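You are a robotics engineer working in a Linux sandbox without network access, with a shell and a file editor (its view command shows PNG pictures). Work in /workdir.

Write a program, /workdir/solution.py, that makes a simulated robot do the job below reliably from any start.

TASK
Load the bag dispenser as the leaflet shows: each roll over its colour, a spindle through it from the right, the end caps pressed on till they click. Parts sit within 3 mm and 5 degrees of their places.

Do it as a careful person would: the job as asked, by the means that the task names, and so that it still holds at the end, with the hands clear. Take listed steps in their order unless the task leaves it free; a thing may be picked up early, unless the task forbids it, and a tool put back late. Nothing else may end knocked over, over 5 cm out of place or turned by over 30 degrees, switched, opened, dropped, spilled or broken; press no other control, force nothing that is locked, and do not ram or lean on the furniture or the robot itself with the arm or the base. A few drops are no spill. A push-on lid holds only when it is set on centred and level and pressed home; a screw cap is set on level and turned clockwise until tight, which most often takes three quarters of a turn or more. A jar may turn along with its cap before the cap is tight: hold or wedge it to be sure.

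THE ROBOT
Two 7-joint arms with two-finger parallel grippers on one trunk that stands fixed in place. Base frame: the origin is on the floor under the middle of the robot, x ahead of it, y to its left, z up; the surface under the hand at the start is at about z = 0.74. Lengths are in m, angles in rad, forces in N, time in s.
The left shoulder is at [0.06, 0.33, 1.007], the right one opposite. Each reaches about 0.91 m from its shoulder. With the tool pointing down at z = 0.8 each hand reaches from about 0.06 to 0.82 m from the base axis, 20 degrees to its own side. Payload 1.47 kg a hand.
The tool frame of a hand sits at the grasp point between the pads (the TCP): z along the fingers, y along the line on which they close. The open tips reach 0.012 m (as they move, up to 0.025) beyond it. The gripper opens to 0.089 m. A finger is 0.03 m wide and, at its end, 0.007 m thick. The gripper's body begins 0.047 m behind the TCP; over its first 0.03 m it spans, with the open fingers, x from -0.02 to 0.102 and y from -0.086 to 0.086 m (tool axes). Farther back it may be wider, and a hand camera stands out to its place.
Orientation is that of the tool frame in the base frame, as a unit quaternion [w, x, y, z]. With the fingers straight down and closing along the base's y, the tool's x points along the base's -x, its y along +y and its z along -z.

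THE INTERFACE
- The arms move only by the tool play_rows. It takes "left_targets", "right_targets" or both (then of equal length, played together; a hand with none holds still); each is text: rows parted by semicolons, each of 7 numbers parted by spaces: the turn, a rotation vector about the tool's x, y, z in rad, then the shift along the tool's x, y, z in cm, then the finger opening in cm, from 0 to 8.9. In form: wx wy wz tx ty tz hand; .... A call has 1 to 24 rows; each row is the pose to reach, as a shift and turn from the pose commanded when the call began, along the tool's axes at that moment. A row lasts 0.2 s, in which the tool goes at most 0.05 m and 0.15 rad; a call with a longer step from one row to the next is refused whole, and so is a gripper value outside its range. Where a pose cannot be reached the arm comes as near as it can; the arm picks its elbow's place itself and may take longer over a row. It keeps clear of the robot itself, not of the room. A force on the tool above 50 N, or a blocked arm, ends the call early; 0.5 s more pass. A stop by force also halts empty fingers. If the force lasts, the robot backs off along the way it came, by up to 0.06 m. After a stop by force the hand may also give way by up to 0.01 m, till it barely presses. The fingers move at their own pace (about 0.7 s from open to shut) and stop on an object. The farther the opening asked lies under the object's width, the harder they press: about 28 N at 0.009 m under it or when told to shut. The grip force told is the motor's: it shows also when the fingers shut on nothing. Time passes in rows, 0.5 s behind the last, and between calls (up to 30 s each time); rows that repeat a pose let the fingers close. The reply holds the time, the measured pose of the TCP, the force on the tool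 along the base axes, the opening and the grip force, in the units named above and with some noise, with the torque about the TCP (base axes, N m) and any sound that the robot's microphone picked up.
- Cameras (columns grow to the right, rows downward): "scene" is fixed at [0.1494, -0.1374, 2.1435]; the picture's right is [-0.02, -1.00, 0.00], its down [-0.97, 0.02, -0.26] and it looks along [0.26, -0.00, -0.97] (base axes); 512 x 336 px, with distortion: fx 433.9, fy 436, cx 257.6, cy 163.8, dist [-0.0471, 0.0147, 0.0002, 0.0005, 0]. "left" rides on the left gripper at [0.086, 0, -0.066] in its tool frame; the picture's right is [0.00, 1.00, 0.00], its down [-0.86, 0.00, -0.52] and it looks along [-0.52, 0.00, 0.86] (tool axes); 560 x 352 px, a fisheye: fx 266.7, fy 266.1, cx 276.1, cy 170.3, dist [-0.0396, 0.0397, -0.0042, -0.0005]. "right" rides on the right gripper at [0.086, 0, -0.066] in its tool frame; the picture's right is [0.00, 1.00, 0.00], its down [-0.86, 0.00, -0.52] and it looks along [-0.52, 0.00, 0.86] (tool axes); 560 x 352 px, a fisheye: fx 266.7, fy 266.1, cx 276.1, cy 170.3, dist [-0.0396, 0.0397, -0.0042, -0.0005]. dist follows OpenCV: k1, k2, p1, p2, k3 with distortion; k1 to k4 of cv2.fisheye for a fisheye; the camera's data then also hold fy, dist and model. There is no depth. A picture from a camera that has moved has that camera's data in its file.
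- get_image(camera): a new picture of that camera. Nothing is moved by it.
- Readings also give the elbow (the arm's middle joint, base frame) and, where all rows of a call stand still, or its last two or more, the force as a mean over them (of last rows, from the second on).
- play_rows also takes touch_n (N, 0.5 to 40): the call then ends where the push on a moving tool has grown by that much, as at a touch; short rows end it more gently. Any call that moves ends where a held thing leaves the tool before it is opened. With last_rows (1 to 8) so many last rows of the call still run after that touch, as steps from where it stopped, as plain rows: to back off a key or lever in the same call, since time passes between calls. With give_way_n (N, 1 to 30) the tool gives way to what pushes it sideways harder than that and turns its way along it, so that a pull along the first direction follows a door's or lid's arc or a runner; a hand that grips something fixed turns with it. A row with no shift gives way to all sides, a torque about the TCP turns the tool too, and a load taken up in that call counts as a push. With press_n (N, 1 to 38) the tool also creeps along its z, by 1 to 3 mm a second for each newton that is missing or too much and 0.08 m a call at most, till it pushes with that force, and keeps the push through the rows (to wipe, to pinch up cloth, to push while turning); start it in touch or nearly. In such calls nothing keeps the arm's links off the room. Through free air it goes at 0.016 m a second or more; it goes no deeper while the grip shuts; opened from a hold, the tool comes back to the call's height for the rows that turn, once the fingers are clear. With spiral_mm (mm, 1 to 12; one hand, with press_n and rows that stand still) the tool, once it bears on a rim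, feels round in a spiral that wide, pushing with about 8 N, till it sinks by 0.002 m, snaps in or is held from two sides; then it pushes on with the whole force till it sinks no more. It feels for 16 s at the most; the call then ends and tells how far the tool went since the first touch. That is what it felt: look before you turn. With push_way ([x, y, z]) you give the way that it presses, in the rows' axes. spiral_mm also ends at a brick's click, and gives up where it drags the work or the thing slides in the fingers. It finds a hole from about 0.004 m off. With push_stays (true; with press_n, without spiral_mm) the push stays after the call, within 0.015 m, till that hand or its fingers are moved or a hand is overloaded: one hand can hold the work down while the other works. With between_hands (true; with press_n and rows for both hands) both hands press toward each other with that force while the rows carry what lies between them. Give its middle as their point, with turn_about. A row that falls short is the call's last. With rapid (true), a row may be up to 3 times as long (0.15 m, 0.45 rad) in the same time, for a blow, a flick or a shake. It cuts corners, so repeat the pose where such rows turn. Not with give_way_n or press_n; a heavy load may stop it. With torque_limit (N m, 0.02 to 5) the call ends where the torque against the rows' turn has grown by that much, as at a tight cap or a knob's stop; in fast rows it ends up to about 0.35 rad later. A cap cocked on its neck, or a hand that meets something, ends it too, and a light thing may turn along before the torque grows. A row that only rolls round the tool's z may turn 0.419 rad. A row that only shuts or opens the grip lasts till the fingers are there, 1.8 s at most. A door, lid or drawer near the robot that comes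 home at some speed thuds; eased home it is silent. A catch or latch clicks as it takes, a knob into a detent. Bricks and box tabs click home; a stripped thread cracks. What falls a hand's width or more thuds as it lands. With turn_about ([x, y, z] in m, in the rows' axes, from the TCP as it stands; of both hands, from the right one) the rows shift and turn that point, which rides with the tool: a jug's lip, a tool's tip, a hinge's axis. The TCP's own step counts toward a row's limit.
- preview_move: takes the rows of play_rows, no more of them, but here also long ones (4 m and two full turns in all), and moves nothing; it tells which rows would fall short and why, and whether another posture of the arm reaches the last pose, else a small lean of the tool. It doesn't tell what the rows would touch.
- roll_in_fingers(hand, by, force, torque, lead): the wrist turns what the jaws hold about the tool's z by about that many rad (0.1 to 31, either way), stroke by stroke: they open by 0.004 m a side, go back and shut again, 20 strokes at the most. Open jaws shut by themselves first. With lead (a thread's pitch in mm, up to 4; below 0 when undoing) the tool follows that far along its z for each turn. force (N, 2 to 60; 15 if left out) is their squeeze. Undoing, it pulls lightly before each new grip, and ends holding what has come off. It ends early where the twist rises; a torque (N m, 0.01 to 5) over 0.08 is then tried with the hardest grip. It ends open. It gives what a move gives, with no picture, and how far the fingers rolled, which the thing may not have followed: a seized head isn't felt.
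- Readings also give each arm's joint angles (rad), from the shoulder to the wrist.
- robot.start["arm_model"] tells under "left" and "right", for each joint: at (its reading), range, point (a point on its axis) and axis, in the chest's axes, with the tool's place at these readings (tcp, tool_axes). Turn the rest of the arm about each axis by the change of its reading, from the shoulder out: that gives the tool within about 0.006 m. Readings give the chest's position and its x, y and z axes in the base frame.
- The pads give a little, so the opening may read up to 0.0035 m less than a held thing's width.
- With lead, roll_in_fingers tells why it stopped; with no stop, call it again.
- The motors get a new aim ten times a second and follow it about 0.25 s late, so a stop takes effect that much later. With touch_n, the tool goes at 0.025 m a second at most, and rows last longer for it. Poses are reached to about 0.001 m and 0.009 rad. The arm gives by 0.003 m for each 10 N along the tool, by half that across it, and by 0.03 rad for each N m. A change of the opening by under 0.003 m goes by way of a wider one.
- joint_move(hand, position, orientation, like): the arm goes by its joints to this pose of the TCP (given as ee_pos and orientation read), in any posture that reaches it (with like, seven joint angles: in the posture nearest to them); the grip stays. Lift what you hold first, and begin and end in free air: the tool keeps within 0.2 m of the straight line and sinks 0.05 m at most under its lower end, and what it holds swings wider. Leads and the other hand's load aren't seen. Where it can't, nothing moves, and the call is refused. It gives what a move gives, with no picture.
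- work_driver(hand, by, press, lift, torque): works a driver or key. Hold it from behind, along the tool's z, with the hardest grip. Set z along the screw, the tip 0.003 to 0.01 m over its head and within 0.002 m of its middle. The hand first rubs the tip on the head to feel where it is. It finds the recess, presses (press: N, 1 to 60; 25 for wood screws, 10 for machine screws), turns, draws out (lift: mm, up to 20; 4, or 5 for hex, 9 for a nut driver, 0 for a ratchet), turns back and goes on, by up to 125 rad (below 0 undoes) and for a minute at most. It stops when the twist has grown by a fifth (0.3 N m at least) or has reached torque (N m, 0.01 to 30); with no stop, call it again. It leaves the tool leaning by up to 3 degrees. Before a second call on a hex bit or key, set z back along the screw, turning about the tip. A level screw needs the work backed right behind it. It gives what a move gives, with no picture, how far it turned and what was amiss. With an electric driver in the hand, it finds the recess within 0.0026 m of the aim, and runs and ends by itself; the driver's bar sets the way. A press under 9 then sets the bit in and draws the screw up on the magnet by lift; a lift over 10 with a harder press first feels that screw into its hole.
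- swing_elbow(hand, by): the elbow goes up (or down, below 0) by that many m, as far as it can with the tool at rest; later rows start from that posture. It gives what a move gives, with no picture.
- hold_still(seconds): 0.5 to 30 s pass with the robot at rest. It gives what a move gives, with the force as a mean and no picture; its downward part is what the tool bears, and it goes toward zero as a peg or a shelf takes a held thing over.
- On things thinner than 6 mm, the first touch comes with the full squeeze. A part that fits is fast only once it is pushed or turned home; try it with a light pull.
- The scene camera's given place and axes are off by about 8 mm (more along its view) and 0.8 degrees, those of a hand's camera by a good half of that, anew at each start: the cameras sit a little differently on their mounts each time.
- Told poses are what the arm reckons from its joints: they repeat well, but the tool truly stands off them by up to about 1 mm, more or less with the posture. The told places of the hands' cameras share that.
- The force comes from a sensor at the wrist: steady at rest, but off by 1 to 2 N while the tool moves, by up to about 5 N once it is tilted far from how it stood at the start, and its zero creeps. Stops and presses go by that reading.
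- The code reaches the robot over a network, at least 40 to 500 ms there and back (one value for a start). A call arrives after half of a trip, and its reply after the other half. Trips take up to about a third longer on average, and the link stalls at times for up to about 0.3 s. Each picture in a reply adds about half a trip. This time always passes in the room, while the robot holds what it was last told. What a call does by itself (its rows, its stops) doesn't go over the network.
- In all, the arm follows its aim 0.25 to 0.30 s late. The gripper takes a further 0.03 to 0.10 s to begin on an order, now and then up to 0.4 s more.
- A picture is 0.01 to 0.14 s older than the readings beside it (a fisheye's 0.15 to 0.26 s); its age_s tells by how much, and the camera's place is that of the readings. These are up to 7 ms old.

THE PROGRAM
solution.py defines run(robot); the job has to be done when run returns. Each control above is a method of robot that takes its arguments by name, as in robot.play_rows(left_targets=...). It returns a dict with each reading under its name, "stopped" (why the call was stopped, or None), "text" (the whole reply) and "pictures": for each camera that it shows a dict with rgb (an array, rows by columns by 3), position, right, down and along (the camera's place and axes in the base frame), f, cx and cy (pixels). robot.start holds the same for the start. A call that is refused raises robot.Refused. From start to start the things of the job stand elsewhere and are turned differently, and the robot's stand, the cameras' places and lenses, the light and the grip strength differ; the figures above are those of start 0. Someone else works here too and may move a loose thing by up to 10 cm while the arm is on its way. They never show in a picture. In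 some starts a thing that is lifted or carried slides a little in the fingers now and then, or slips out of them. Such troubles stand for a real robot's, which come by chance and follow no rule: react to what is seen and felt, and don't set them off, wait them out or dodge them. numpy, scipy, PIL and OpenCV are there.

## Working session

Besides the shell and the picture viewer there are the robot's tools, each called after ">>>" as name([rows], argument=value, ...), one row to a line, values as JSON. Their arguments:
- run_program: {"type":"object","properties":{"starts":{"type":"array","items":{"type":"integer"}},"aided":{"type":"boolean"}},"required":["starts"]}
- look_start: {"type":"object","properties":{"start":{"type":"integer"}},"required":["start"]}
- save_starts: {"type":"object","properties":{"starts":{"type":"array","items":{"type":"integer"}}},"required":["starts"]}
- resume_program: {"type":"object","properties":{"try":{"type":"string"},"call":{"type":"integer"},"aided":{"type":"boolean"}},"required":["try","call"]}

Start 0 reads:
time_s: 0.0
left_ee_pos: [0.4303, 0.2923, 1.0529]
left_orientation: [0.0, -0.001, 1.0, 0.0]
left_ft_force: [0.0, 0.0, 0.0]
left_wrist_torque: [0.0, 0.0, 0.0]
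left_width: 0.0889
left_gripper_force: 0.1
left_joint angles: [0.496, -0.387, -0.326, 2.155, -0.124, 1.356, -2.922]
left_elbow: [0.011, 0.3759, 1.297]
right_ee_pos: [0.4327, -0.1653, 1.0543]
right_orientation: [0.001, 0.001, 1.0, -0.001]
right_ft_force: [0.0, 0.0, 0.0]
right_wrist_torque: [0.0, 0.0, 0.0]
right_width: 0.0889
right_gripper_force: 0.1
right_joint angles: [1.485, -0.424, -0.88, 2.033, -0.33, 1.396, -2.431]
right_elbow: [0.093, -0.4231, 1.288]
chest position: [-0.0001, -0.0001, 1.0069]
chest axes: [[1.0, 0.0004, 0.0], [-0.0004, 1.0, 0.0], [0.0, 0.0, 1.0]]
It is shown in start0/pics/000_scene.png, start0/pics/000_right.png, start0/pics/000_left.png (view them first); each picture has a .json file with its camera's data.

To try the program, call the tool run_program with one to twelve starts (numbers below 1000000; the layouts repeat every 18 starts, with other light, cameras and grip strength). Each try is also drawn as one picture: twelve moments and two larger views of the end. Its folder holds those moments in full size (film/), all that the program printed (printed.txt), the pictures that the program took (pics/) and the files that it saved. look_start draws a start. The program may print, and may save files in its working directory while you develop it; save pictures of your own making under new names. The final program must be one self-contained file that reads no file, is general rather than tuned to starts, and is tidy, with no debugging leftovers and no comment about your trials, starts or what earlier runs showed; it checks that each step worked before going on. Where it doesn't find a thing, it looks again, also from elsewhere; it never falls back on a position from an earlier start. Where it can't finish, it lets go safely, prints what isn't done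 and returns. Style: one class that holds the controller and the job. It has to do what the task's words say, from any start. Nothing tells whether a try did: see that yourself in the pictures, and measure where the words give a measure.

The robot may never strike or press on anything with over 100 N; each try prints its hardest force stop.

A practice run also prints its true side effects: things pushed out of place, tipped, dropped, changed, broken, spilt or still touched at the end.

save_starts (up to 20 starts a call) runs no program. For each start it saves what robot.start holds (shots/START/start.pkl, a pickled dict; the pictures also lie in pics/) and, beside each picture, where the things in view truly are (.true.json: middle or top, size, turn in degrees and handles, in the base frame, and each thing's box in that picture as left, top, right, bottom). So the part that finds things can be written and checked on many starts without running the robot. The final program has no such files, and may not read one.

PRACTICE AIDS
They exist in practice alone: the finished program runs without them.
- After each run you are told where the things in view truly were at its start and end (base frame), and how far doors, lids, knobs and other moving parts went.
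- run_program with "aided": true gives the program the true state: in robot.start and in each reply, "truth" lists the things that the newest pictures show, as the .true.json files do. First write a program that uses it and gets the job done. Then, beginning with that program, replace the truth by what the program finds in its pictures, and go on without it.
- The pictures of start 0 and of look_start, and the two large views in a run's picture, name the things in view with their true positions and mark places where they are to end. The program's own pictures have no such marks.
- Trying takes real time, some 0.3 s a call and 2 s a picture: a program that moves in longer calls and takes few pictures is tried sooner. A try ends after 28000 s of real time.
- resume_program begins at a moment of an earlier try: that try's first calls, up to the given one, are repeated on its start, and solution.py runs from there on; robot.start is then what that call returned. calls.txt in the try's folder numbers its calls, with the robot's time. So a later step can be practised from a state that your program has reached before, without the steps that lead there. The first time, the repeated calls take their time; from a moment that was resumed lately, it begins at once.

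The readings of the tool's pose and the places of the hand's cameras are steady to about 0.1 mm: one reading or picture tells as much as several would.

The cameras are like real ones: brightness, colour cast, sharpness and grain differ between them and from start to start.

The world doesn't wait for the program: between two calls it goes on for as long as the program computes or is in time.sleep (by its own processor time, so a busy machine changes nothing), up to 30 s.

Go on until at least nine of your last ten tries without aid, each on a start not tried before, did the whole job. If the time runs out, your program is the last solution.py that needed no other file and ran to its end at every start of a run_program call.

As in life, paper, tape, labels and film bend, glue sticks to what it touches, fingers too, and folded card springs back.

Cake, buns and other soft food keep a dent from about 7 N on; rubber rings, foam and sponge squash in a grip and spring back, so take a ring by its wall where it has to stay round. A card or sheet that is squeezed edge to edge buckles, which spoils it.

```bash
cd /workdir; ls -laR . | head -50; cat start0/pics/*.json; nproc; free -g
```

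```text
.:
total 16
drwxr-xr-x  4 agent agent 4096 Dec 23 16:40 .
drwxr-xr-x 22 root  root  4096 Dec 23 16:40 ..
drwxr-xr-x  2 agent agent 4096 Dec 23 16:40 pics
drwxr-xr-x  3 agent agent 4096 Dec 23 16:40 start0

./pics:
total 8
drwxr-xr-x 2 agent agent 4096 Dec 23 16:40 .
drwxr-xr-x 4 agent agent 4096 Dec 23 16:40 ..

./start0:
total 12
drwxr-xr-x 3 agent agent 4096 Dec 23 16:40 .
drwxr-xr-x 4 agent agent 4096 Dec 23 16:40 ..
drwxr-xr-x 2 agent agent 4096 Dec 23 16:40 pics

./start0/pics:
total 808
drwxr-xr-x 2 agent agent   4096 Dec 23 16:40 .
drwxr-xr-x 3 agent agent   4096 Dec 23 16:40 ..
-rw-r--r-- 1 agent agent    273 Jan  1  1970 000_left.json
-rw-r--r-- 1 agent agent 256502 Jan  1  1970 000_left.png
-rw-r--r-- 1 agent agent    276 Jan  1  1970 000_right.json
-rw-r--r-- 1 agent agent 310574 Jan  1  1970 000_right.png
-rw-r--r-- 1 agent agent    278 Jan  1  1970 000_scene.json
-rw-r--r-- 1 agent agent 234205 Jan  1  1970 000_scene.png
{"position": [0.3448, 0.2931, 1.1199], "right": [-0.0004, 1.0, 0.0002], "down": [0.8555, 0.0002, 0.5178], "along": [0.5178, 0.0004, -0.8555], "f": 266.7, "cx": 276.1, "cy": 170.3, "fy": 266.1, "dist": [-0.0396, 0.0397, -0.0042, -0.0005], "model": "fisheye", "age_s": 0.219}{"position": [0.3459, -0.1654, 1.1212], "right": [0.0025, 1.0, -0.0005], "down": [0.8548, -0.0019, 0.5189], "along": [0.5189, -0.0017, -0.8548], "f": 266.7, "cx": 276.1, "cy": 170.3, "fy": 266.1, "dist": [-0.0396, 0.0397, -0.0042, -0.0005], "model": "fisheye", "age_s": 0.223}{"position": [0.1494, -0.1374, 2.1435], "right": [-0.0172, -0.9999, 0.0], "down": [-0.9661, 0.0166, -0.2576], "along": [0.2575, -0.0044, -0.9663], "f": 433.9, "cx": 257.6, "cy": 163.8, "fy": 436.0, "dist": [-0.0471, 0.0147, 0.0002, 0.0005, 0], "model": "radial", "age_s": 0.099}2
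               total        used        free      shared  buff/cache   available
Mem:               3           0           3           0           0           3
Swap:              0           0           0
```

View /workdir/start0/pics/000_scene.png

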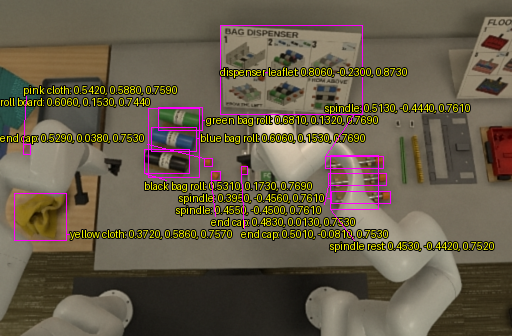

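View /workdir/start0/pics/000_right.png

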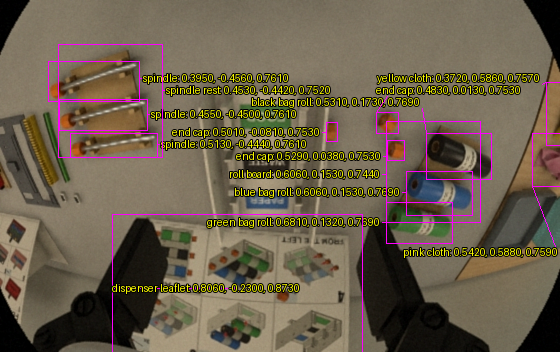

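View /workdir/start0/pics/000_left.png

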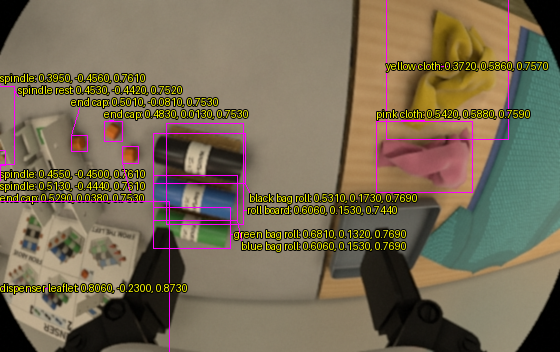

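>>> save_starts(starts=[0,1,2,3,4,5,6,7,8,9,10,11,12,13,14,15,16,17])

```text
shots/0: start.pkl, pics/000_scene.true.json, pics/000_right.true.json, pics/000_left.true.json
shots/1: start.pkl, pics/000_scene.true.json, pics/000_right.true.json, pics/000_left.true.json
shots/2: start.pkl, pics/000_scene.true.json, pics/000_right.true.json, pics/000_left.true.json
shots/3: start.pkl, pics/000_scene.true.json, pics/000_right.true.json, pics/000_left.true.json
shots/4: start.pkl, pics/000_scene.true.json, pics/000_right.true.json, pics/000_left.true.json
shots/5: start.pkl, pics/000_scene.true.json, pics/000_right.true.json, pics/000_left.true.json
shots/6: start.pkl, pics/000_scene.true.json, pics/000_right.true.json, pics/000_left.true.json
shots/7: start.pkl, pics/000_scene.true.json, pics/000_right.true.json, pics/000_left.true.json
shots/8: start.pkl, pics/000_scene.true.json, pics/000_right.true.json, pics/000_left.true.json
shots/9: start.pkl, pics/000_scene.true.json, pics/000_right.true.json, pics/000_left.true.json
shots/10: start.pkl, pics/000_scene.true.json, pics/000_right.true.json, pics/000_left.true.json
shots/11: start.pkl, pics/000_scene.true.json, pics/000_right.true.json, pics/000_left.true.json
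shots/12: start.pkl, pics/000_scene.true.json, pics/000_right.true.json, pics/000_left.true.json
shots/13: start.pkl, pics/000_scene.true.json, pics/000_right.true.json, pics/000_left.true.json
shots/14: start.pkl, pics/000_scene.true.json, pics/000_right.true.json, pics/000_left.true.json
shots/15: start.pkl, pics/000_scene.true.json, pics/000_right.true.json, pics/000_left.true.json
shots/16: start.pkl, pics/000_scene.true.json, pics/000_right.true.json, pics/000_left.true.json
shots/17: start.pkl, pics/000_scene.true.json, pics/000_right.true.json, pics/000_left.true.json
```

>>> look_start(start=1)

```text
time_s: 0.0
left_ee_pos: [0.3767, 0.2689, 1.0745]
left_orientation: [0.0, 0.0, 1.0, 0.0]
left_ft_force: [0.0, 0.0, 0.0]
left_wrist_torque: [0.0, 0.0, 0.0]
left_width: 0.0888
left_gripper_force: 0.1
left_joint angles: [1.398, -0.88, -0.754, 2.18, -0.559, 1.667, -2.342]
left_elbow: [0.061, 0.5349, 1.2229]
right_ee_pos: [0.3863, -0.066, 1.1039]
right_orientation: [0.001, 0.001, 1.0, 0.0]
right_ft_force: [0.0, 0.0, 0.0]
right_wrist_torque: [0.0, 0.0, 0.0]
right_width: 0.0888
right_gripper_force: 0.0
right_joint angles: [0.653, -0.194, 0.024, 1.855, 0.005, 1.478, -2.464]
right_elbow: [0.0551, -0.332, 1.305]
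chest position: [0.0, -0.0002, 1.0071]
chest axes: [[1.0, 0.0, 0.0], [0.0, 1.0, 0.0], [0.0, 0.0, 1.0]]
pictures: runs/002_start1/pics/000_scene.png, runs/002_start1/pics/000_right.png, runs/002_start1/pics/000_left.png
```

```bash
cd /workdir; ls shots/0 shots/0/pics; cat shots/0/pics/000_scene.true.json; echo; cat shots/0/pics/000_right.true.json; python3 -c "
import pickle
d=pickle.load(open('shots/0/start.pkl','rb'))
for k,v in d.items():
    if k=='pictures':
        for c,p in v.items(): print(c,{a:(b if a!='rgb' else b.shape) for a,b in p.items()})
    else: print(k,repr(v))
"; python3 -c "import cv2,scipy,numpy,sys;print(cv2.__version__,scipy.__version__,numpy.__version__,sys.version)"; pip list 2>/dev/null
```

```text
shots/0:
pics
start.pkl

shots/0/pics:
000_left.json
000_left.png
000_left.true.json
000_right.json
000_right.png
000_right.true.json
000_scene.json
000_scene.png
000_scene.true.json
{"time_s": 0.0, "things": [{"name": "green bag roll", "centre": [0.681, 0.132, 0.769], "size": [0.047, 0.047, 0.14], "yaw": -15.0, "tilt": 90, "foot_top_z": [0.745, 0.792], "box": [158, 107, 202, 130]}, {"name": "spindle", "centre": [0.395, -0.456, 0.761], "size": [0.026, 0.026, 0.189], "yaw": 6.0, "tilt": 90, "foot_top_z": [0.746, 0.776], "box": [331, 191, 390, 203]}, {"name": "black bag roll", "centre": [0.531, 0.173, 0.769], "size": [0.047, 0.047, 0.14], "yaw": -15.0, "tilt": 90, "foot_top_z": [0.745, 0.792], "box": [144, 149, 189, 173]}, {"name": "spindle", "centre": [0.455, -0.45, 0.761], "size": [0.026, 0.026, 0.189], "yaw": 6.0, "tilt": 90, "foot_top_z": [0.746, 0.776], "box": [328, 173, 386, 185]}, {"name": "blue bag roll", "centre": [0.606, 0.153, 0.769], "size": [0.047, 0.047, 0.14], "yaw": -15.0, "tilt": 90, "foot_top_z": [0.745, 0.792], "box": [151, 127, 196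, 151]}, {"name": "spindle", "centre": [0.513, -0.444, 0.761], "size": [0.026, 0.026, 0.189], "yaw": -174.0, "tilt": 90, "foot_top_z": [0.746, 0.776], "box": [325, 156, 383, 168]}, {"name": "end cap", "centre": [0.483, 0.013, 0.753], "size": [0.026, 0.026, 0.02], "yaw": 53.0, "tilt": 90, "foot_top_z": [0.74, 0.766], "box": [211, 171, 220, 180]}, {"name": "end cap", "centre": [0.501, -0.081, 0.753], "size": [0.026, 0.026, 0.02], "yaw": 92.0, "tilt": 90, "foot_top_z": [0.74, 0.766], "box": [241, 166, 247, 174]}, {"name": "end cap", "centre": [0.529, 0.038, 0.753], "size": [0.026, 0.026, 0.02], "yaw": 80.0, "tilt": 90, "foot_top_z": [0.74, 0.766], "box": [204, 158, 212, 166]}, {"name": "roll board", "centre": [0.606, 0.153, 0.744], "size": [0.12, 0.224, 0.009], "yaw": -105.0, "tilt": 0, "foot_top_z": [0.74, 0.749], "box": [148, 108, 199, 177]}, {"name": "spindle rest", "centre": [0.453, -0.442, 0.752], "size": [0.13, 0.17, 0.024], "yaw": -84.0, "tilt": 0, "foot_top_z": [0.74, 0.764], "box": [330, 155, 378, 209]}, {"name": "yellow cloth", "centre": [0.372, 0.586, 0.757], "corners": [[0.282, 0.538, 0.741], [0.475, 0.501, 0.741], [0.489, 0.538, 0.741], [0.334, 0.665, 0.743]], "top_z": 0.787, "own_corners": [[0.291, 0.613, 0.741], [0.308, 0.533, 0.741], [0.489, 0.538, 0.741], [0.344, 0.66, 0.769]], "lies_open": 0.28, "box": [14, 193, 66, 240]}, {"name": "pink cloth", "centre": [0.542, 0.588, 0.759], "corners": [[0.475, 0.647, 0.741], [0.51, 0.469, 0.741], [0.563, 0.47, 0.741], [0.604, 0.663, 0.744]], "top_z": 0.793, "own_corners": [[0.475, 0.647, 0.741], [0.534, 0.601, 0.741], [0.563, 0.47, 0.741], [0.502, 0.645, 0.753]], "lies_open": 0.22, "box": [23, 144, 30, 154]}, {"name": "dispenser leaflet", "centre": [0.806, -0.23, 0.873], "size": [0.42, 0.193, 0.265], "yaw": -95.0, "tilt":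 0, "foot_top_z": [0.74, 1.005], "box": [220, 25, 362, 114]}]}
{"time_s": 0.0, "things": [{"name": "green bag roll", "centre": [0.681, 0.132, 0.769], "size": [0.047, 0.047, 0.14], "yaw": -15.0, "tilt": 90, "foot_top_z": [0.745, 0.792], "box": [386, 202, 452, 243]}, {"name": "spindle", "centre": [0.395, -0.456, 0.761], "size": [0.026, 0.026, 0.189], "yaw": 6.0, "tilt": 90, "foot_top_z": [0.746, 0.776], "box": [48, 61, 139, 101]}, {"name": "black bag roll", "centre": [0.531, 0.173, 0.769], "size": [0.047, 0.047, 0.14], "yaw": -15.0, "tilt": 90, "foot_top_z": [0.745, 0.792], "box": [426, 133, 491, 179]}, {"name": "spindle", "centre": [0.455, -0.45, 0.761], "size": [0.026, 0.026, 0.189], "yaw": 6.0, "tilt": 90, "foot_top_z": [0.746, 0.776], "box": [59, 99, 147, 130]}, {"name": "blue bag roll", "centre": [0.606, 0.153, 0.769], "size": [0.047, 0.047, 0.14], "yaw": -15.0, "tilt": 90, "foot_top_z": [0.745, 0.792], "box": [406, 171, 472, 215]}, {"name": "spindle", "centre": [0.513, -0.444, 0.761], "size": [0.026, 0.026, 0.189], "yaw": -174.0, "tilt": 90, "foot_top_z": [0.746, 0.776], "box": [70, 133, 157, 157]}, {"name": "end cap", "centre": [0.483, 0.013, 0.753], "size": [0.026, 0.026, 0.02], "yaw": 53.0, "tilt": 90, "foot_top_z": [0.74, 0.766], "box": [376, 112, 398, 133]}, {"name": "end cap", "centre": [0.501, -0.081, 0.753], "size": [0.026, 0.026, 0.02], "yaw": 92.0, "tilt": 90, "foot_top_z": [0.74, 0.766], "box": [326, 122, 337, 141]}, {"name": "end cap", "centre": [0.529, 0.038, 0.753], "size": [0.026, 0.026, 0.02], "yaw": 80.0, "tilt": 90, "foot_top_z": [0.74, 0.766], "box": [387, 140, 404, 160]}, {"name": "roll board", "centre": [0.606, 0.153, 0.744], "size": [0.12, 0.224, 0.009], "yaw": -105.0, "tilt": 0, "foot_top_z": [0.74, 0.749], "box": [386, 121, 480, 222]}, {"name":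 "spindle rest", "centre": [0.453, -0.442, 0.752], "size": [0.13, 0.17, 0.024], "yaw": -84.0, "tilt": 0, "foot_top_z": [0.74, 0.764], "box": [58, 44, 162, 157]}, {"name": "yellow cloth", "centre": [0.372, 0.586, 0.757], "corners": [[0.282, 0.538, 0.741], [0.475, 0.501, 0.741], [0.489, 0.538, 0.741], [0.334, 0.665, 0.743]], "top_z": 0.787, "own_corners": [[0.291, 0.613, 0.741], [0.308, 0.533, 0.741], [0.489, 0.538, 0.741], [0.344, 0.66, 0.769]], "lies_open": 0.28, "box": [546, 82, 579, 145]}, {"name": "pink cloth", "centre": [0.542, 0.588, 0.759], "corners": [[0.475, 0.647, 0.741], [0.51, 0.469, 0.741], [0.563, 0.47, 0.741], [0.604, 0.663, 0.744]], "top_z": 0.793, "own_corners": [[0.475, 0.647, 0.741], [0.534, 0.601, 0.741], [0.563, 0.47, 0.741], [0.502, 0.645, 0.753]], "lies_open": 0.22, "box": [532, 133, 578, 186]}, {"name": "dispenser leaflet", "centre": [0.806, -0.23, 0.873], "size": [0.42, 0.193, 0.265], "yaw": -95.0, "tilt": 0, "foot_top_z": [0.74, 1.005], "box": [112, 214, 362, 363]}]}stopped None
text 'time_s: 0.0\nleft_ee_pos: [0.4303, 0.2923, 1.0529]\nleft_orientation: [0.0, -0.001, 1.0, 0.0]\nleft_ft_force: [0.0, 0.0, 0.0]\nleft_wrist_torque: [0.0, 0.0, 0.0]\nleft_width: 0.0889\nleft_gripper_force: 0.1\nleft_joint angles: [0.496, -0.387, -0.326, 2.155, -0.124, 1.356, -2.922]\nleft_elbow: [0.011, 0.3759, 1.297]\nright_ee_pos: [0.4327, -0.1653, 1.0543]\nright_orientation: [0.001, 0.001, 1.0, -0.001]\nright_ft_force: [0.0, 0.0, 0.0]\nright_wrist_torque: [0.0, 0.0, 0.0]\nright_width: 0.0889\nright_gripper_force: 0.1\nright_joint angles: [1.485, -0.424, -0.88, 2.033, -0.33, 1.396, -2.431]\nright_elbow: [0.093, -0.4231, 1.288]\nchest position: [-0.0001, -0.0001, 1.0069]\nchest axes: [[1.0, 0.0004, 0.0], [-0.0004, 1.0, 0.0], [0.0, 0.0, 1.0]]'
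time_s 0.0
left_ee_pos [0.4303, 0.2923, 1.0529]
left_orientation [0.0, -0.001, 1.0, 0.0]
left_ft_force [0.0, 0.0, 0.0]
left_wrist_torque [0.0, 0.0, 0.0]
left_width 0.0889
left_gripper_force 0.1
left_joint angles [0.496, -0.387, -0.326, 2.155, -0.124, 1.356, -2.922]
left_elbow [0.011, 0.3759, 1.297]
right_ee_pos [0.4327, -0.1653, 1.0543]
right_orientation [0.001, 0.001, 1.0, -0.001]
right_ft_force [0.0, 0.0, 0.0]
right_wrist_torque [0.0, 0.0, 0.0]
right_width 0.0889
right_gripper_force 0.1
right_joint angles [1.485, -0.424, -0.88, 2.033, -0.33, 1.396, -2.431]
right_elbow [0.093, -0.4231, 1.288]
chest position [-0.0001, -0.0001, 1.0069]
chest axes [[1.0, 0.0004, 0.0], [-0.0004, 1.0, 0.0], [0.0, 0.0, 1.0]]
scene {'position': array([ 0.1494, -0.1374,  2.1435]), 'right': array([-0.0172, -0.9999,  0.    ]), 'down': array([-0.9661,  0.0166, -0.2576]), 'along': array([ 0.2575, -0.0044, -0.9663]), 'f': 433.9, 'cx': 257.6, 'cy': 163.8, 'fy': 436.0, 'dist': array([-0.0471,  0.0147,  0.0002,  0.0005,  0.    ]), 'model': 'radial', 'age_s': 0.099, 'rgb': (336, 512, 3)}
right {'position': array([ 0.3459, -0.1654,  1.1212]), 'right': array([ 2.5e-03,  1.0e+00, -5.0e-04]), 'down': array([ 0.8548, -0.0019,  0.5189]), 'along': array([ 0.5189, -0.0017, -0.8548]), 'f': 266.7, 'cx': 276.1, 'cy': 170.3, 'fy': 266.1, 'dist': array([-0.0396,  0.0397, -0.0042, -0.0005]), 'model': 'fisheye', 'age_s': 0.223, 'rgb': (352, 560, 3)}
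left {'position': array([0.3448, 0.2931, 1.1199]), 'right': array([-4.e-04,  1.e+00,  2.e-04]), 'down': array([8.555e-01, 2.000e-04, 5.178e-01]), 'along': array([ 5.178e-01,  4.000e-04, -8.555e-01]), 'f': 266.7, 'cx': 276.1, 'cy': 170.3, 'fy': 266.1, 'dist': array([-0.0396,  0.0397, -0.0042, -0.0005]), 'model': 'fisheye', 'age_s': 0.219, 'rgb': (352, 560, 3)}
arm_model {'left': {'at': [0.49602, -0.38694, -0.32673, 2.15478, -0.12357, 1.35577, -2.92238], 'range': [[-3.05433, 3.05433], [-2.02458, 2.05949], [-3.05433, 3.05433], [-0.05236, 3.15905], [-3.05433, 3.05433], [-1.65806, 3.10669], [-3.05433, 3.05433]], 'point': [[0.06, 0.33, 0.0], [0.06, 0.33, 0.0], [-0.0373, 0.3826, 0.2713], [0.0113, 0.3755, 0.2901], [0.356, 0.3088, 0.2925], [0.356, 0.3088, 0.2925], [0.4303, 0.2923, 0.1956]], 'axis': [[0.0, 0.0, -1.0], [0.4759, 0.8795, 0.0], [0.3319, -0.1796, -0.926], [0.1894, 0.9744, -0.1211], [-0.954, 0.2118, 0.2123], [0.2166, 0.9763, -0.0007], [-0.0009, 0.0009, 1.0]], 'slides': [False, False, False, False, False, False, False], 'tcp': [0.4304, 0.2921, 0.0458], 'tool_axes': [[-1.0, -0.0008, -0.0009], [-0.0008, 1.0, -0.0009], [0.0009, -0.0009, -1.0]]}, 'right': {'at': [1.4844, -0.42377, -0.88052, 2.03348, -0.33004, 1.39661, -2.43037], 'range': [[-3.05433, 3.05433], [-2.02458, 2.05949], [-3.05433, 3.05433], [-0.05236, 3.15905], [-3.05433, 3.05433], [-1.65806, 3.10669], [-3.05433, 3.05433]], 'point': [[0.06, -0.33, 0.0], [0.06, -0.33, 0.0], [0.0496, -0.45, 0.2671], [0.0926, -0.4231, 0.2808], [0.3746, -0.2144, 0.294], [0.3746, -0.2144, 0.294], [0.4325, -0.165, 0.197]], 'axis': [[0.0, 0.0, 1.0], [-0.9963, 0.0863, 0.0], [-0.0355, -0.4096, 0.9116], [-0.5738, 0.7552, 0.317], [0.748, 0.6408, -0.1727], [-0.6509, 0.7592, -0.0023], [0.0019, -0.0014, -1.0]], 'slides': [False, False, False, False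, False, False, False], 'tcp': [0.4328, -0.1652, 0.0472], 'tool_axes': [[-1.0, 0.0024, -0.0019], [0.0024, 1.0, -0.0014], [0.0019, -0.0014, -1.0]]}}
4.12.0 1.16.1 2.3.5 3.13.15 (main, Aug  5 2026, 12:25:43) [GCC 15.3.0]
```

```bash
cd /workdir; mkdir -p v; python3 -c "
import cv2,numpy as np
for cam in ['scene','right']:
  for g in range(2):
    ims=[cv2.imread(f'shots/{i}/pics/000_{cam}.png') for i in range(g*9,g*9+9)]
    cv2.imwrite(f'v/{cam}{g}.png',np.vstack([np.hstack(ims[r*3:r*3+3]) for r in range(3)]))
im=cv2.imread('shots/0/pics/000_right.png');cv2.imwrite('v/r0.png',cv2.resize(im[::-1,::-1],None,fx=3,fy=3,interpolation=cv2.INTER_CUBIC))
im=cv2.imread('shots/0/pics/000_scene.png');cv2.imwrite('v/s0.png',cv2.resize(im,None,fx=3,fy=3,interpolation=cv2.INTER_CUBIC))
"
```

```text
(no output)
```

View /workdir/v/scene0.png

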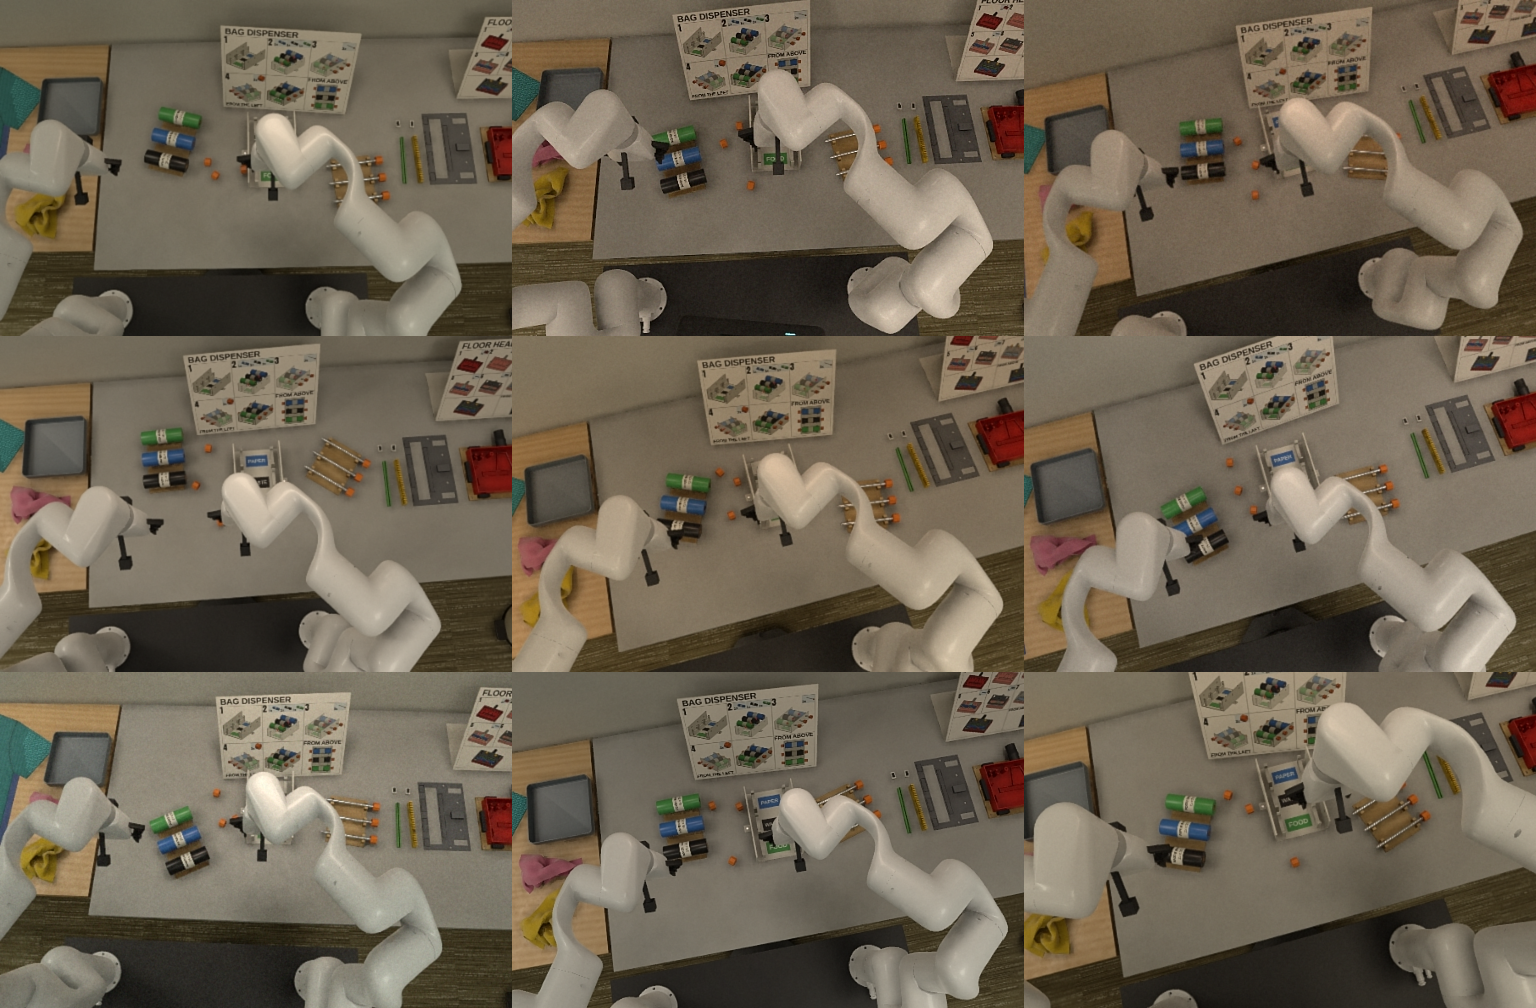

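View /workdir/v/r0.png

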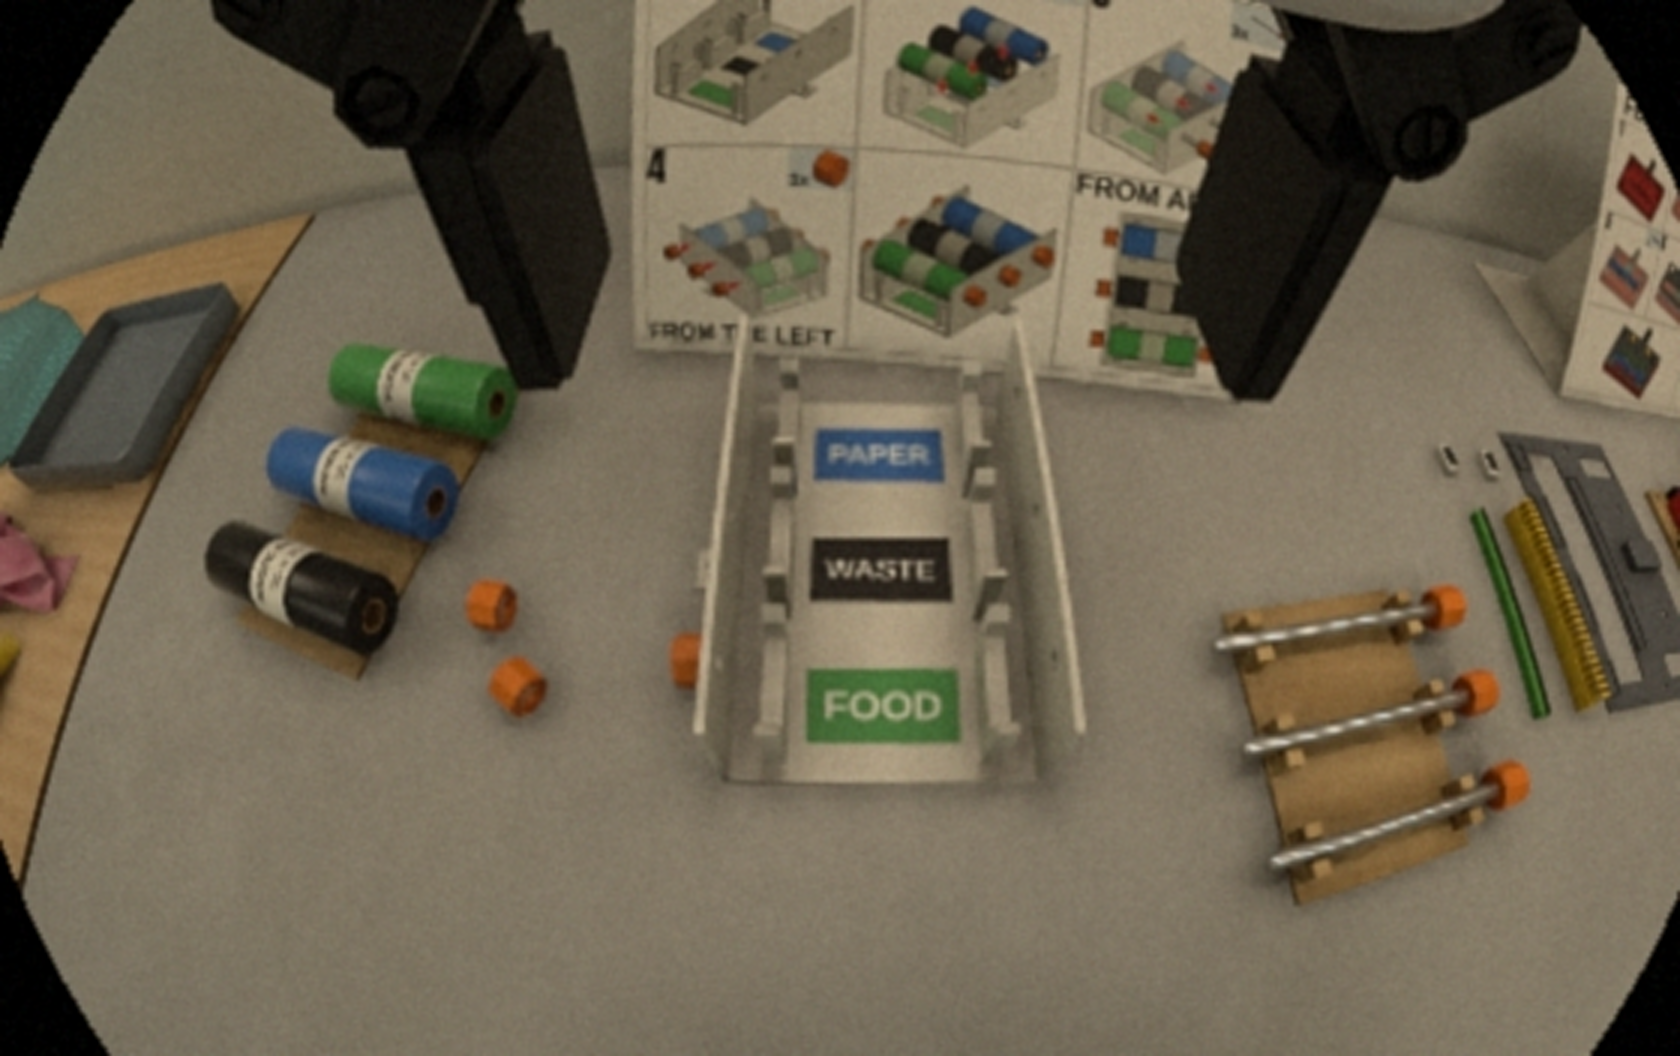

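```bash
cd /workdir; python3 -c "
import json,pickle
for i in range(18):
    seen={}
    for c in ['scene','right','left']:
        for t in json.load(open(f'shots/{i}/pics/000_{c}.true.json'))['things']:
            seen[(t['name'],tuple(t.get('centre',[])))]=t
    d=pickle.load(open(f'shots/{i}/start.pkl','rb'))
    print('---',i,d['left_ee_pos'],d['right_ee_pos'],d['chest position'])
    for k in sorted(seen):
        t=seen[k]
        if 'cloth' in t['name']: continue
        print('  ',t['name'],t.get('centre'),t.get('size') if i==0 or t['name'] not in ('spindle','end cap') else '',t.get('yaw'),t.get('tilt'),t.get('foot_top_z') if i<2 else '',{a:b for a,b in t.items() if a not in ('name','centre','size','yaw','tilt','foot_top_z','box')} or '')
"
```

```text
--- 0 [0.4303, 0.2923, 1.0529] [0.4327, -0.1653, 1.0543] [-0.0001, -0.0001, 1.0069]
   black bag roll [0.531, 0.173, 0.769] [0.047, 0.047, 0.14] -15.0 90 [0.745, 0.792] 
   blue bag roll [0.606, 0.153, 0.769] [0.047, 0.047, 0.14] -15.0 90 [0.745, 0.792] 
   dispenser leaflet [0.806, -0.23, 0.873] [0.42, 0.193, 0.265] -95.0 0 [0.74, 1.005] 
   end cap [0.483, 0.013, 0.753] [0.026, 0.026, 0.02] 53.0 90 [0.74, 0.766] 
   end cap [0.501, -0.081, 0.753] [0.026, 0.026, 0.02] 92.0 90 [0.74, 0.766] 
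   end cap [0.529, 0.038, 0.753] [0.026, 0.026, 0.02] 80.0 90 [0.74, 0.766] 
   green bag roll [0.681, 0.132, 0.769] [0.047, 0.047, 0.14] -15.0 90 [0.745, 0.792] 
   roll board [0.606, 0.153, 0.744] [0.12, 0.224, 0.009] -105.0 0 [0.74, 0.749] 
   spindle [0.395, -0.456, 0.761] [0.026, 0.026, 0.189] 6.0 90 [0.746, 0.776] 
   spindle [0.455, -0.45, 0.761] [0.026, 0.026, 0.189] 6.0 90 [0.746, 0.776] 
   spindle [0.513, -0.444, 0.761] [0.026, 0.026, 0.189] -174.0 90 [0.746, 0.776] 
   spindle rest [0.453, -0.442, 0.752] [0.13, 0.17, 0.024] -84.0 0 [0.74, 0.764] 
--- 1 [0.3767, 0.2689, 1.0745] [0.3863, -0.066, 1.1039] [0.0, -0.0002, 1.0071]
   black bag roll [0.411, 0.218, 0.769] [0.047, 0.047, 0.14] 13.0 90 [0.745, 0.792] 
   blue bag roll [0.487, 0.236, 0.769] [0.047, 0.047, 0.14] 13.0 90 [0.745, 0.792] 
   end cap [0.392, 0.008, 0.753]  70.0 90 [0.74, 0.766] 
   end cap [0.539, 0.093, 0.753]  111.0 90 [0.74, 0.766] 
   end cap [0.601, 0.04, 0.753]  90.0 90 [0.74, 0.766] 
   green bag roll [0.563, 0.253, 0.769] [0.047, 0.047, 0.14] 13.0 90 [0.745, 0.792] 
   roll board [0.487, 0.236, 0.744] [0.12, 0.224, 0.009] -77.0 0 [0.74, 0.749] 
   spindle [0.432, -0.356, 0.761]  12.0 90 [0.746, 0.776] 
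   spindle [0.491, -0.344, 0.761]  12.0 90 [0.746, 0.776] 
   spindle [0.548, -0.332, 0.761]  -168.0 90 [0.746, 0.776] 
--- 2 [0.4063, 0.2212, 1.0679] [0.366, -0.1397, 1.1046] [-0.0002, -0.0001, 1.0071]
   black bag roll [0.518, 0.124, 0.769] [0.047, 0.047, 0.14] -8.0 90  
   blue bag roll [0.596, 0.113, 0.769] [0.047, 0.047, 0.14] -8.0 90  
   end cap [0.405, -0.021, 0.753]  79.0 90  
   end cap [0.503, -0.045, 0.753]  56.0 90  
   end cap [0.599, -0.004, 0.753]  113.0 90  
   green bag roll [0.673, 0.102, 0.769] [0.047, 0.047, 0.14] -8.0 90  
   roll board [0.596, 0.113, 0.744] [0.12, 0.224, 0.009] -98.0 0  
   spindle [0.394, -0.406, 0.761]  -18.0 90  
   spindle [0.451, -0.424, 0.761]  -18.0 90  
   spindle [0.507, -0.442, 0.761]  162.0 90  
--- 3 [0.3592, 0.1552, 1.0963] [0.3732, -0.1183, 1.0734] [0.0002, 0.0001, 1.007]
   black bag roll [0.586, 0.138, 0.769] [0.047, 0.047, 0.14] 2.0 90  
   blue bag roll [0.664, 0.142, 0.769] [0.047, 0.047, 0.14] 2.0 90  
   end cap [0.432, -0.038, 0.753]  100.0 90  
   end cap [0.563, 0.037, 0.753]  54.0 90  
   end cap [0.692, -0.01, 0.753]  76.0 90  
   green bag roll [0.742, 0.145, 0.769] [0.047, 0.047, 0.14] 2.0 90  
   spindle [0.549, -0.412, 0.761]  -36.0 90  
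   spindle [0.598, -0.447, 0.761]  -36.0 90  
   spindle [0.646, -0.482, 0.761]  144.0 90  
--- 4 [0.4277, 0.1758, 1.0482] [0.4436, -0.1331, 1.0359] [0.0, -0.0, 1.0069]
   black bag roll [0.555, 0.154, 0.769] [0.047, 0.047, 0.14] -23.0 90  
   blue bag roll [0.627, 0.124, 0.769] [0.047, 0.047, 0.14] -23.0 90  
   end cap [0.56, -0.017, 0.753]  99.0 90  
   end cap [0.668, -0.06, 0.753]  92.0 90  
   end cap [0.715, -0.011, 0.753]  121.0 90  
   green bag roll [0.699, 0.094, 0.769] [0.047, 0.047, 0.14] -23.0 90  
   roll board [0.627, 0.124, 0.744] [0.12, 0.224, 0.009] -113.0 0  
   spindle [0.429, -0.439, 0.761]  -8.0 90  
   spindle [0.489, -0.448, 0.761]  -8.0 90  
   spindle [0.547, -0.456, 0.761]  172.0 90  
   spindle rest [0.489, -0.44, 0.752] [0.13, 0.17, 0.024] -98.0 0  
--- 5 [0.428, 0.1753, 1.0643] [0.4488, -0.116, 1.0204] [-0.0001, 0.0001, 1.0072]
   black bag roll [0.473, 0.134, 0.769] [0.047, 0.047, 0.14] 12.0 90  
   blue bag roll [0.549, 0.151, 0.769] [0.047, 0.047, 0.14] 12.0 90  
   end cap [0.546, -0.037, 0.753]  67.0 90  
   end cap [0.621, -0.007, 0.753]  56.0 90  
   end cap [0.72, -0.004, 0.753]  75.0 90  
   green bag roll [0.626, 0.168, 0.769] [0.047, 0.047, 0.14] 12.0 90  
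   roll board [0.549, 0.151, 0.744] [0.12, 0.224, 0.009] -77.0 0  
   spindle [0.442, -0.39, 0.761]  -1.0 90  
   spindle [0.502, -0.391, 0.761]  -1.0 90  
   spindle [0.561, -0.392, 0.761]  179.0 90  
   spindle rest [0.502, -0.383, 0.752] [0.13, 0.17, 0.024] -91.0 0  
--- 6 [0.4052, 0.2232, 1.0452] [0.4348, -0.1597, 1.0341] [0.0, -0.0001, 1.0069]
   black bag roll [0.419, 0.086, 0.769] [0.047, 0.047, 0.14] 26.0 90  
   blue bag roll [0.489, 0.121, 0.769] [0.047, 0.047, 0.14] 26.0 90  
   end cap [0.559, -0.017, 0.753]  66.0 90  
   end cap [0.574, -0.061, 0.753]  120.0 90  
   end cap [0.67, 0.011, 0.753]  71.0 90  
   green bag roll [0.559, 0.155, 0.769] [0.047, 0.047, 0.14] 26.0 90  
   roll board [0.489, 0.121, 0.744] [0.12, 0.224, 0.009] -64.0 0  
   spindle [0.525, -0.44, 0.761]  -7.0 90  
   spindle [0.584, -0.448, 0.761]  -7.0 90  
   spindle [0.642, -0.455, 0.761]  173.0 90  
   spindle rest [0.584, -0.44, 0.752] [0.13, 0.17, 0.024] -97.0 0  
--- 7 [0.4064, 0.2207, 1.0307] [0.4395, -0.1459, 1.0138] [-0.0001, -0.0001, 1.0069]
   black bag roll [0.52, 0.172, 0.769] [0.047, 0.047, 0.14] 1.0 90  
   blue bag roll [0.598, 0.173, 0.769] [0.047, 0.047, 0.14] 1.0 90  
   dispenser leaflet [0.843, -0.104, 0.873] [0.42, 0.193, 0.265] -94.0 0  
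   end cap [0.459, 0.03, 0.753]  50.0 90  
   end cap [0.636, -0.022, 0.753]  106.0 90  
   end cap [0.656, 0.067, 0.753]  102.0 90  
   green bag roll [0.676, 0.174, 0.769] [0.047, 0.047, 0.14] 1.0 90  
   roll board [0.598, 0.173, 0.744] [0.12, 0.224, 0.009] -89.0 0  
   spindle [0.499, -0.383, 0.761]  16.0 90  
   spindle [0.557, -0.366, 0.761]  16.0 90  
   spindle [0.613, -0.35, 0.761]  -164.0 90  
   spindle rest [0.554, -0.359, 0.752] [0.13, 0.17, 0.024] -74.0 0  
--- 8 [0.3898, 0.2494, 1.0542] [0.4351, -0.1582, 1.057] [-0.0001, -0.0002, 1.007]
   black bag roll [0.468, 0.23, 0.769] [0.047, 0.047, 0.14] -23.0 90  
   blue bag roll [0.539, 0.2, 0.769] [0.047, 0.047, 0.14] -23.0 90  
   dispenser leaflet [0.816, -0.131, 0.873] [0.42, 0.193, 0.265] -99.0 0  
   end cap [0.369, -0.082, 0.753]  95.0 90  
   end cap [0.558, 0.006, 0.753]  96.0 90  
   end cap [0.618, 0.058, 0.753]  53.0 90  
   green bag roll [0.611, 0.169, 0.769] [0.047, 0.047, 0.14] -23.0 90  
   roll board [0.539, 0.2, 0.744] [0.12, 0.224, 0.009] -113.0 0  
   spindle [0.376, -0.407, 0.761]  17.0 90  
   spindle [0.433, -0.389, 0.761]  17.0 90  
   spindle [0.489, -0.371, 0.761]  -162.0 90  
   spindle rest [0.43, -0.382, 0.752] [0.13, 0.17, 0.024] -73.0 0  
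--- 9 [0.4458, 0.3469, 1.0114] [0.3804, -0.0935, 1.1162] [-0.0, 0.0001, 1.007]
   black bag roll [0.419, 0.226, 0.769] [0.047, 0.047, 0.14] -19.0 90  
   blue bag roll [0.493, 0.2, 0.769] [0.047, 0.047, 0.14] -19.0 90  
   end cap [0.435, 0.039, 0.753]  70.0 90  
   end cap [0.582, 0.014, 0.753]  116.0 90  
   end cap [0.64, -0.009, 0.753]  102.0 90  
   green bag roll [0.567, 0.175, 0.769] [0.047, 0.047, 0.14] -19.0 90  
   roll board [0.493, 0.2, 0.744] [0.12, 0.224, 0.009] -109.0 0  
   spindle [0.446, -0.414, 0.761]  33.0 90  
   spindle [0.497, -0.381, 0.761]  33.0 90  
   spindle [0.546, -0.349, 0.761]  -147.0 90  
--- 10 [0.387, 0.2537, 1.1163] [0.4494, -0.1093, 1.0219] [0.0, 0.0, 1.007]
   black bag roll [0.46, 0.136, 0.769] [0.047, 0.047, 0.14] 27.0 90  
   blue bag roll [0.529, 0.171, 0.769] [0.047, 0.047, 0.14] 27.0 90  
   end cap [0.419, -0.068, 0.753]  118.0 90  
   end cap [0.539, 0.033, 0.753]  91.0 90  
   end cap [0.618, 0.014, 0.753]  81.0 90  
   green bag roll [0.599, 0.206, 0.769] [0.047, 0.047, 0.14] 27.0 90  
   roll board [0.529, 0.171, 0.744] [0.12, 0.224, 0.009] -63.0 0  
   spindle [0.565, -0.33, 0.761]  -19.0 90  
   spindle [0.622, -0.349, 0.761]  -19.0 90  
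   spindle [0.678, -0.367, 0.761]  161.0 90  
   spindle rest [0.624, -0.341, 0.752] [0.13, 0.17, 0.024] -109.0 0  
--- 11 [0.4058, 0.2236, 1.0935] [0.4513, -0.1028, 1.0428] [-0.0002, 0.0, 1.0071]
   black bag roll [0.447, 0.21, 0.769] [0.047, 0.047, 0.14] -2.0 90  
   blue bag roll [0.525, 0.207, 0.769] [0.047, 0.047, 0.14] -2.0 90  
   end cap [0.491, 0.018, 0.753]  94.0 90  
   end cap [0.538, 0.073, 0.753]  114.0 90  
   end cap [0.696, -0.071, 0.753]  57.0 90  
   green bag roll [0.603, 0.204, 0.769] [0.047, 0.047, 0.14] -2.0 90  
   roll board [0.525, 0.207, 0.744] [0.12, 0.224, 0.009] -92.0 0  
   spindle [0.431, -0.368, 0.761]  13.0 90  
   spindle [0.49, -0.355, 0.761]  13.0 90  
   spindle [0.547, -0.342, 0.761]  -167.0 90  
   spindle rest [0.488, -0.348, 0.752] [0.13, 0.17, 0.024] -77.0 0  
--- 12 [0.3526, 0.1706, 1.1024] [0.3707, -0.1256, 1.0832] [0.0, -0.0001, 1.007]
   black bag roll [0.616, 0.147, 0.769] [0.047, 0.047, 0.14] -7.0 90  
   blue bag roll [0.693, 0.138, 0.769] [0.047, 0.047, 0.14] -7.0 90  
   end cap [0.526, -0.065, 0.753]  95.0 90  
   end cap [0.612, 0.024, 0.753]  93.0 90  
   end cap [0.66, -0.027, 0.753]  70.0 90  
   green bag roll [0.771, 0.128, 0.769] [0.047, 0.047, 0.14] -7.0 90  
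   spindle [0.432, -0.372, 0.761]  1.0 90  
   spindle [0.492, -0.371, 0.761]  1.0 90  
   spindle [0.551, -0.37, 0.761]  -179.0 90  
   spindle rest [0.491, -0.363, 0.752] [0.13, 0.17, 0.024] -89.0 0  
--- 13 [0.4056, 0.2226, 1.0439] [0.4118, -0.2102, 1.0372] [-0.0, -0.0001, 1.007]
   black bag roll [0.57, 0.101, 0.769] [0.047, 0.047, 0.14] 21.0 90  
   blue bag roll [0.643, 0.129, 0.769] [0.047, 0.047, 0.14] 21.0 90  
   end cap [0.417, -0.092, 0.753]  59.0 90  
   end cap [0.547, -0.074, 0.753]  124.0 90  
   end cap [0.588, -0.01, 0.753]  92.0 90  
   green bag roll [0.716, 0.158, 0.769] [0.047, 0.047, 0.14] 21.0 90  
   roll board [0.643, 0.129, 0.744] [0.12, 0.224, 0.009] -69.0 0  
   spindle [0.586, -0.492, 0.761]  3.0 90  
   spindle [0.646, -0.489, 0.761]  3.0 90  
   spindle [0.705, -0.486, 0.761]  -177.0 90  
--- 14 [0.446, 0.2432, 1.0392] [0.3728, -0.1192, 1.1061] [0.0, -0.0, 1.0071]
   black bag roll [0.522, 0.156, 0.769] [0.047, 0.047, 0.14] -4.0 90  
   blue bag roll [0.6, 0.151, 0.769] [0.047, 0.047, 0.14] -4.0 90  
   end cap [0.426, -0.057, 0.753]  89.0 90  
   end cap [0.493, 0.018, 0.753]  54.0 90  
   end cap [0.651, 0.013, 0.753]  103.0 90  
   green bag roll [0.678, 0.146, 0.769] [0.047, 0.047, 0.14] -4.0 90  
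   roll board [0.6, 0.151, 0.744] [0.12, 0.224, 0.009] -94.0 0  
   spindle [0.458, -0.383, 0.761]  39.0 90  
   spindle [0.505, -0.345, 0.761]  39.0 90  
   spindle [0.55, -0.307, 0.761]  -141.0 90  
   spindle rest [0.499, -0.339, 0.752] [0.13, 0.17, 0.024] -51.0 0  
--- 15 [0.4039, 0.2262, 1.0605] [0.4428, -0.1346, 1.0581] [0.0001, 0.0001, 1.0069]
   black bag roll [0.586, 0.213, 0.769] [0.047, 0.047, 0.14] 0.0 90  
   blue bag roll [0.664, 0.214, 0.769] [0.047, 0.047, 0.14] 0.0 90  
   end cap [0.512, 0.038, 0.753]  108.0 90  
   end cap [0.565, 0.067, 0.753]  114.0 90  
   end cap [0.781, -0.022, 0.753]  62.0 90  
   green bag roll [0.742, 0.214, 0.769] [0.047, 0.047, 0.14] 0.0 90  
   roll board [0.664, 0.214, 0.744] [0.12, 0.224, 0.009] -90.0 0  
   spindle [0.57, -0.362, 0.761]  21.0 90  
   spindle [0.626, -0.341, 0.761]  21.0 90  
   spindle [0.681, -0.32, 0.761]  -159.0 90  
   spindle rest [0.623, -0.334, 0.752] [0.13, 0.17, 0.024] -69.0 0  
--- 16 [0.3916, 0.2461, 1.0967] [0.3833, -0.084, 1.1192] [-0.0001, 0.0, 1.007]
   black bag roll [0.507, 0.174, 0.769] [0.047, 0.047, 0.14] -11.0 90  
   blue bag roll [0.584, 0.159, 0.769] [0.047, 0.047, 0.14] -11.0 90  
   end cap [0.4, -0.037, 0.753]  67.0 90  
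   end cap [0.475, 0.041, 0.753]  121.0 90  
   end cap [0.665, 0.002, 0.753]  87.0 90  
   green bag roll [0.66, 0.144, 0.769] [0.047, 0.047, 0.14] -11.0 90  
   roll board [0.584, 0.159, 0.744] [0.12, 0.224, 0.009] -101.0 0  
   spindle [0.412, -0.374, 0.761]  27.0 90  
   spindle [0.466, -0.347, 0.761]  27.0 90  
   spindle [0.518, -0.32, 0.761]  -153.0 90  
--- 17 [0.3388, 0.1965, 1.1202] [0.4889, -0.0936, 1.0739] [-0.0001, 0.0, 1.0069]
   black bag roll [0.507, 0.201, 0.769] [0.047, 0.047, 0.14] 21.0 90  
   blue bag roll [0.58, 0.229, 0.769] [0.047, 0.047, 0.14] 21.0 90  
   dispenser leaflet [0.794, -0.133, 0.873] [0.42, 0.193, 0.265] -88.0 0  
   end cap [0.404, -0.031, 0.753]  127.0 90  
   end cap [0.509, 0.089, 0.753]  62.0 90  
   end cap [0.593, 0.034, 0.753]  122.0 90  
   green bag roll [0.652, 0.258, 0.769] [0.047, 0.047, 0.14] 21.0 90  
   roll board [0.58, 0.229, 0.744] [0.12, 0.224, 0.009] -69.0 0  
   spindle [0.385, -0.322, 0.761]  0.0 90  
   spindle [0.445, -0.322, 0.761]  0.0 90  
   spindle [0.504, -0.323, 0.761]  180.0 90  
   spindle rest [0.445, -0.315, 0.752] [0.13, 0.17, 0.024] -90.0 0  
```

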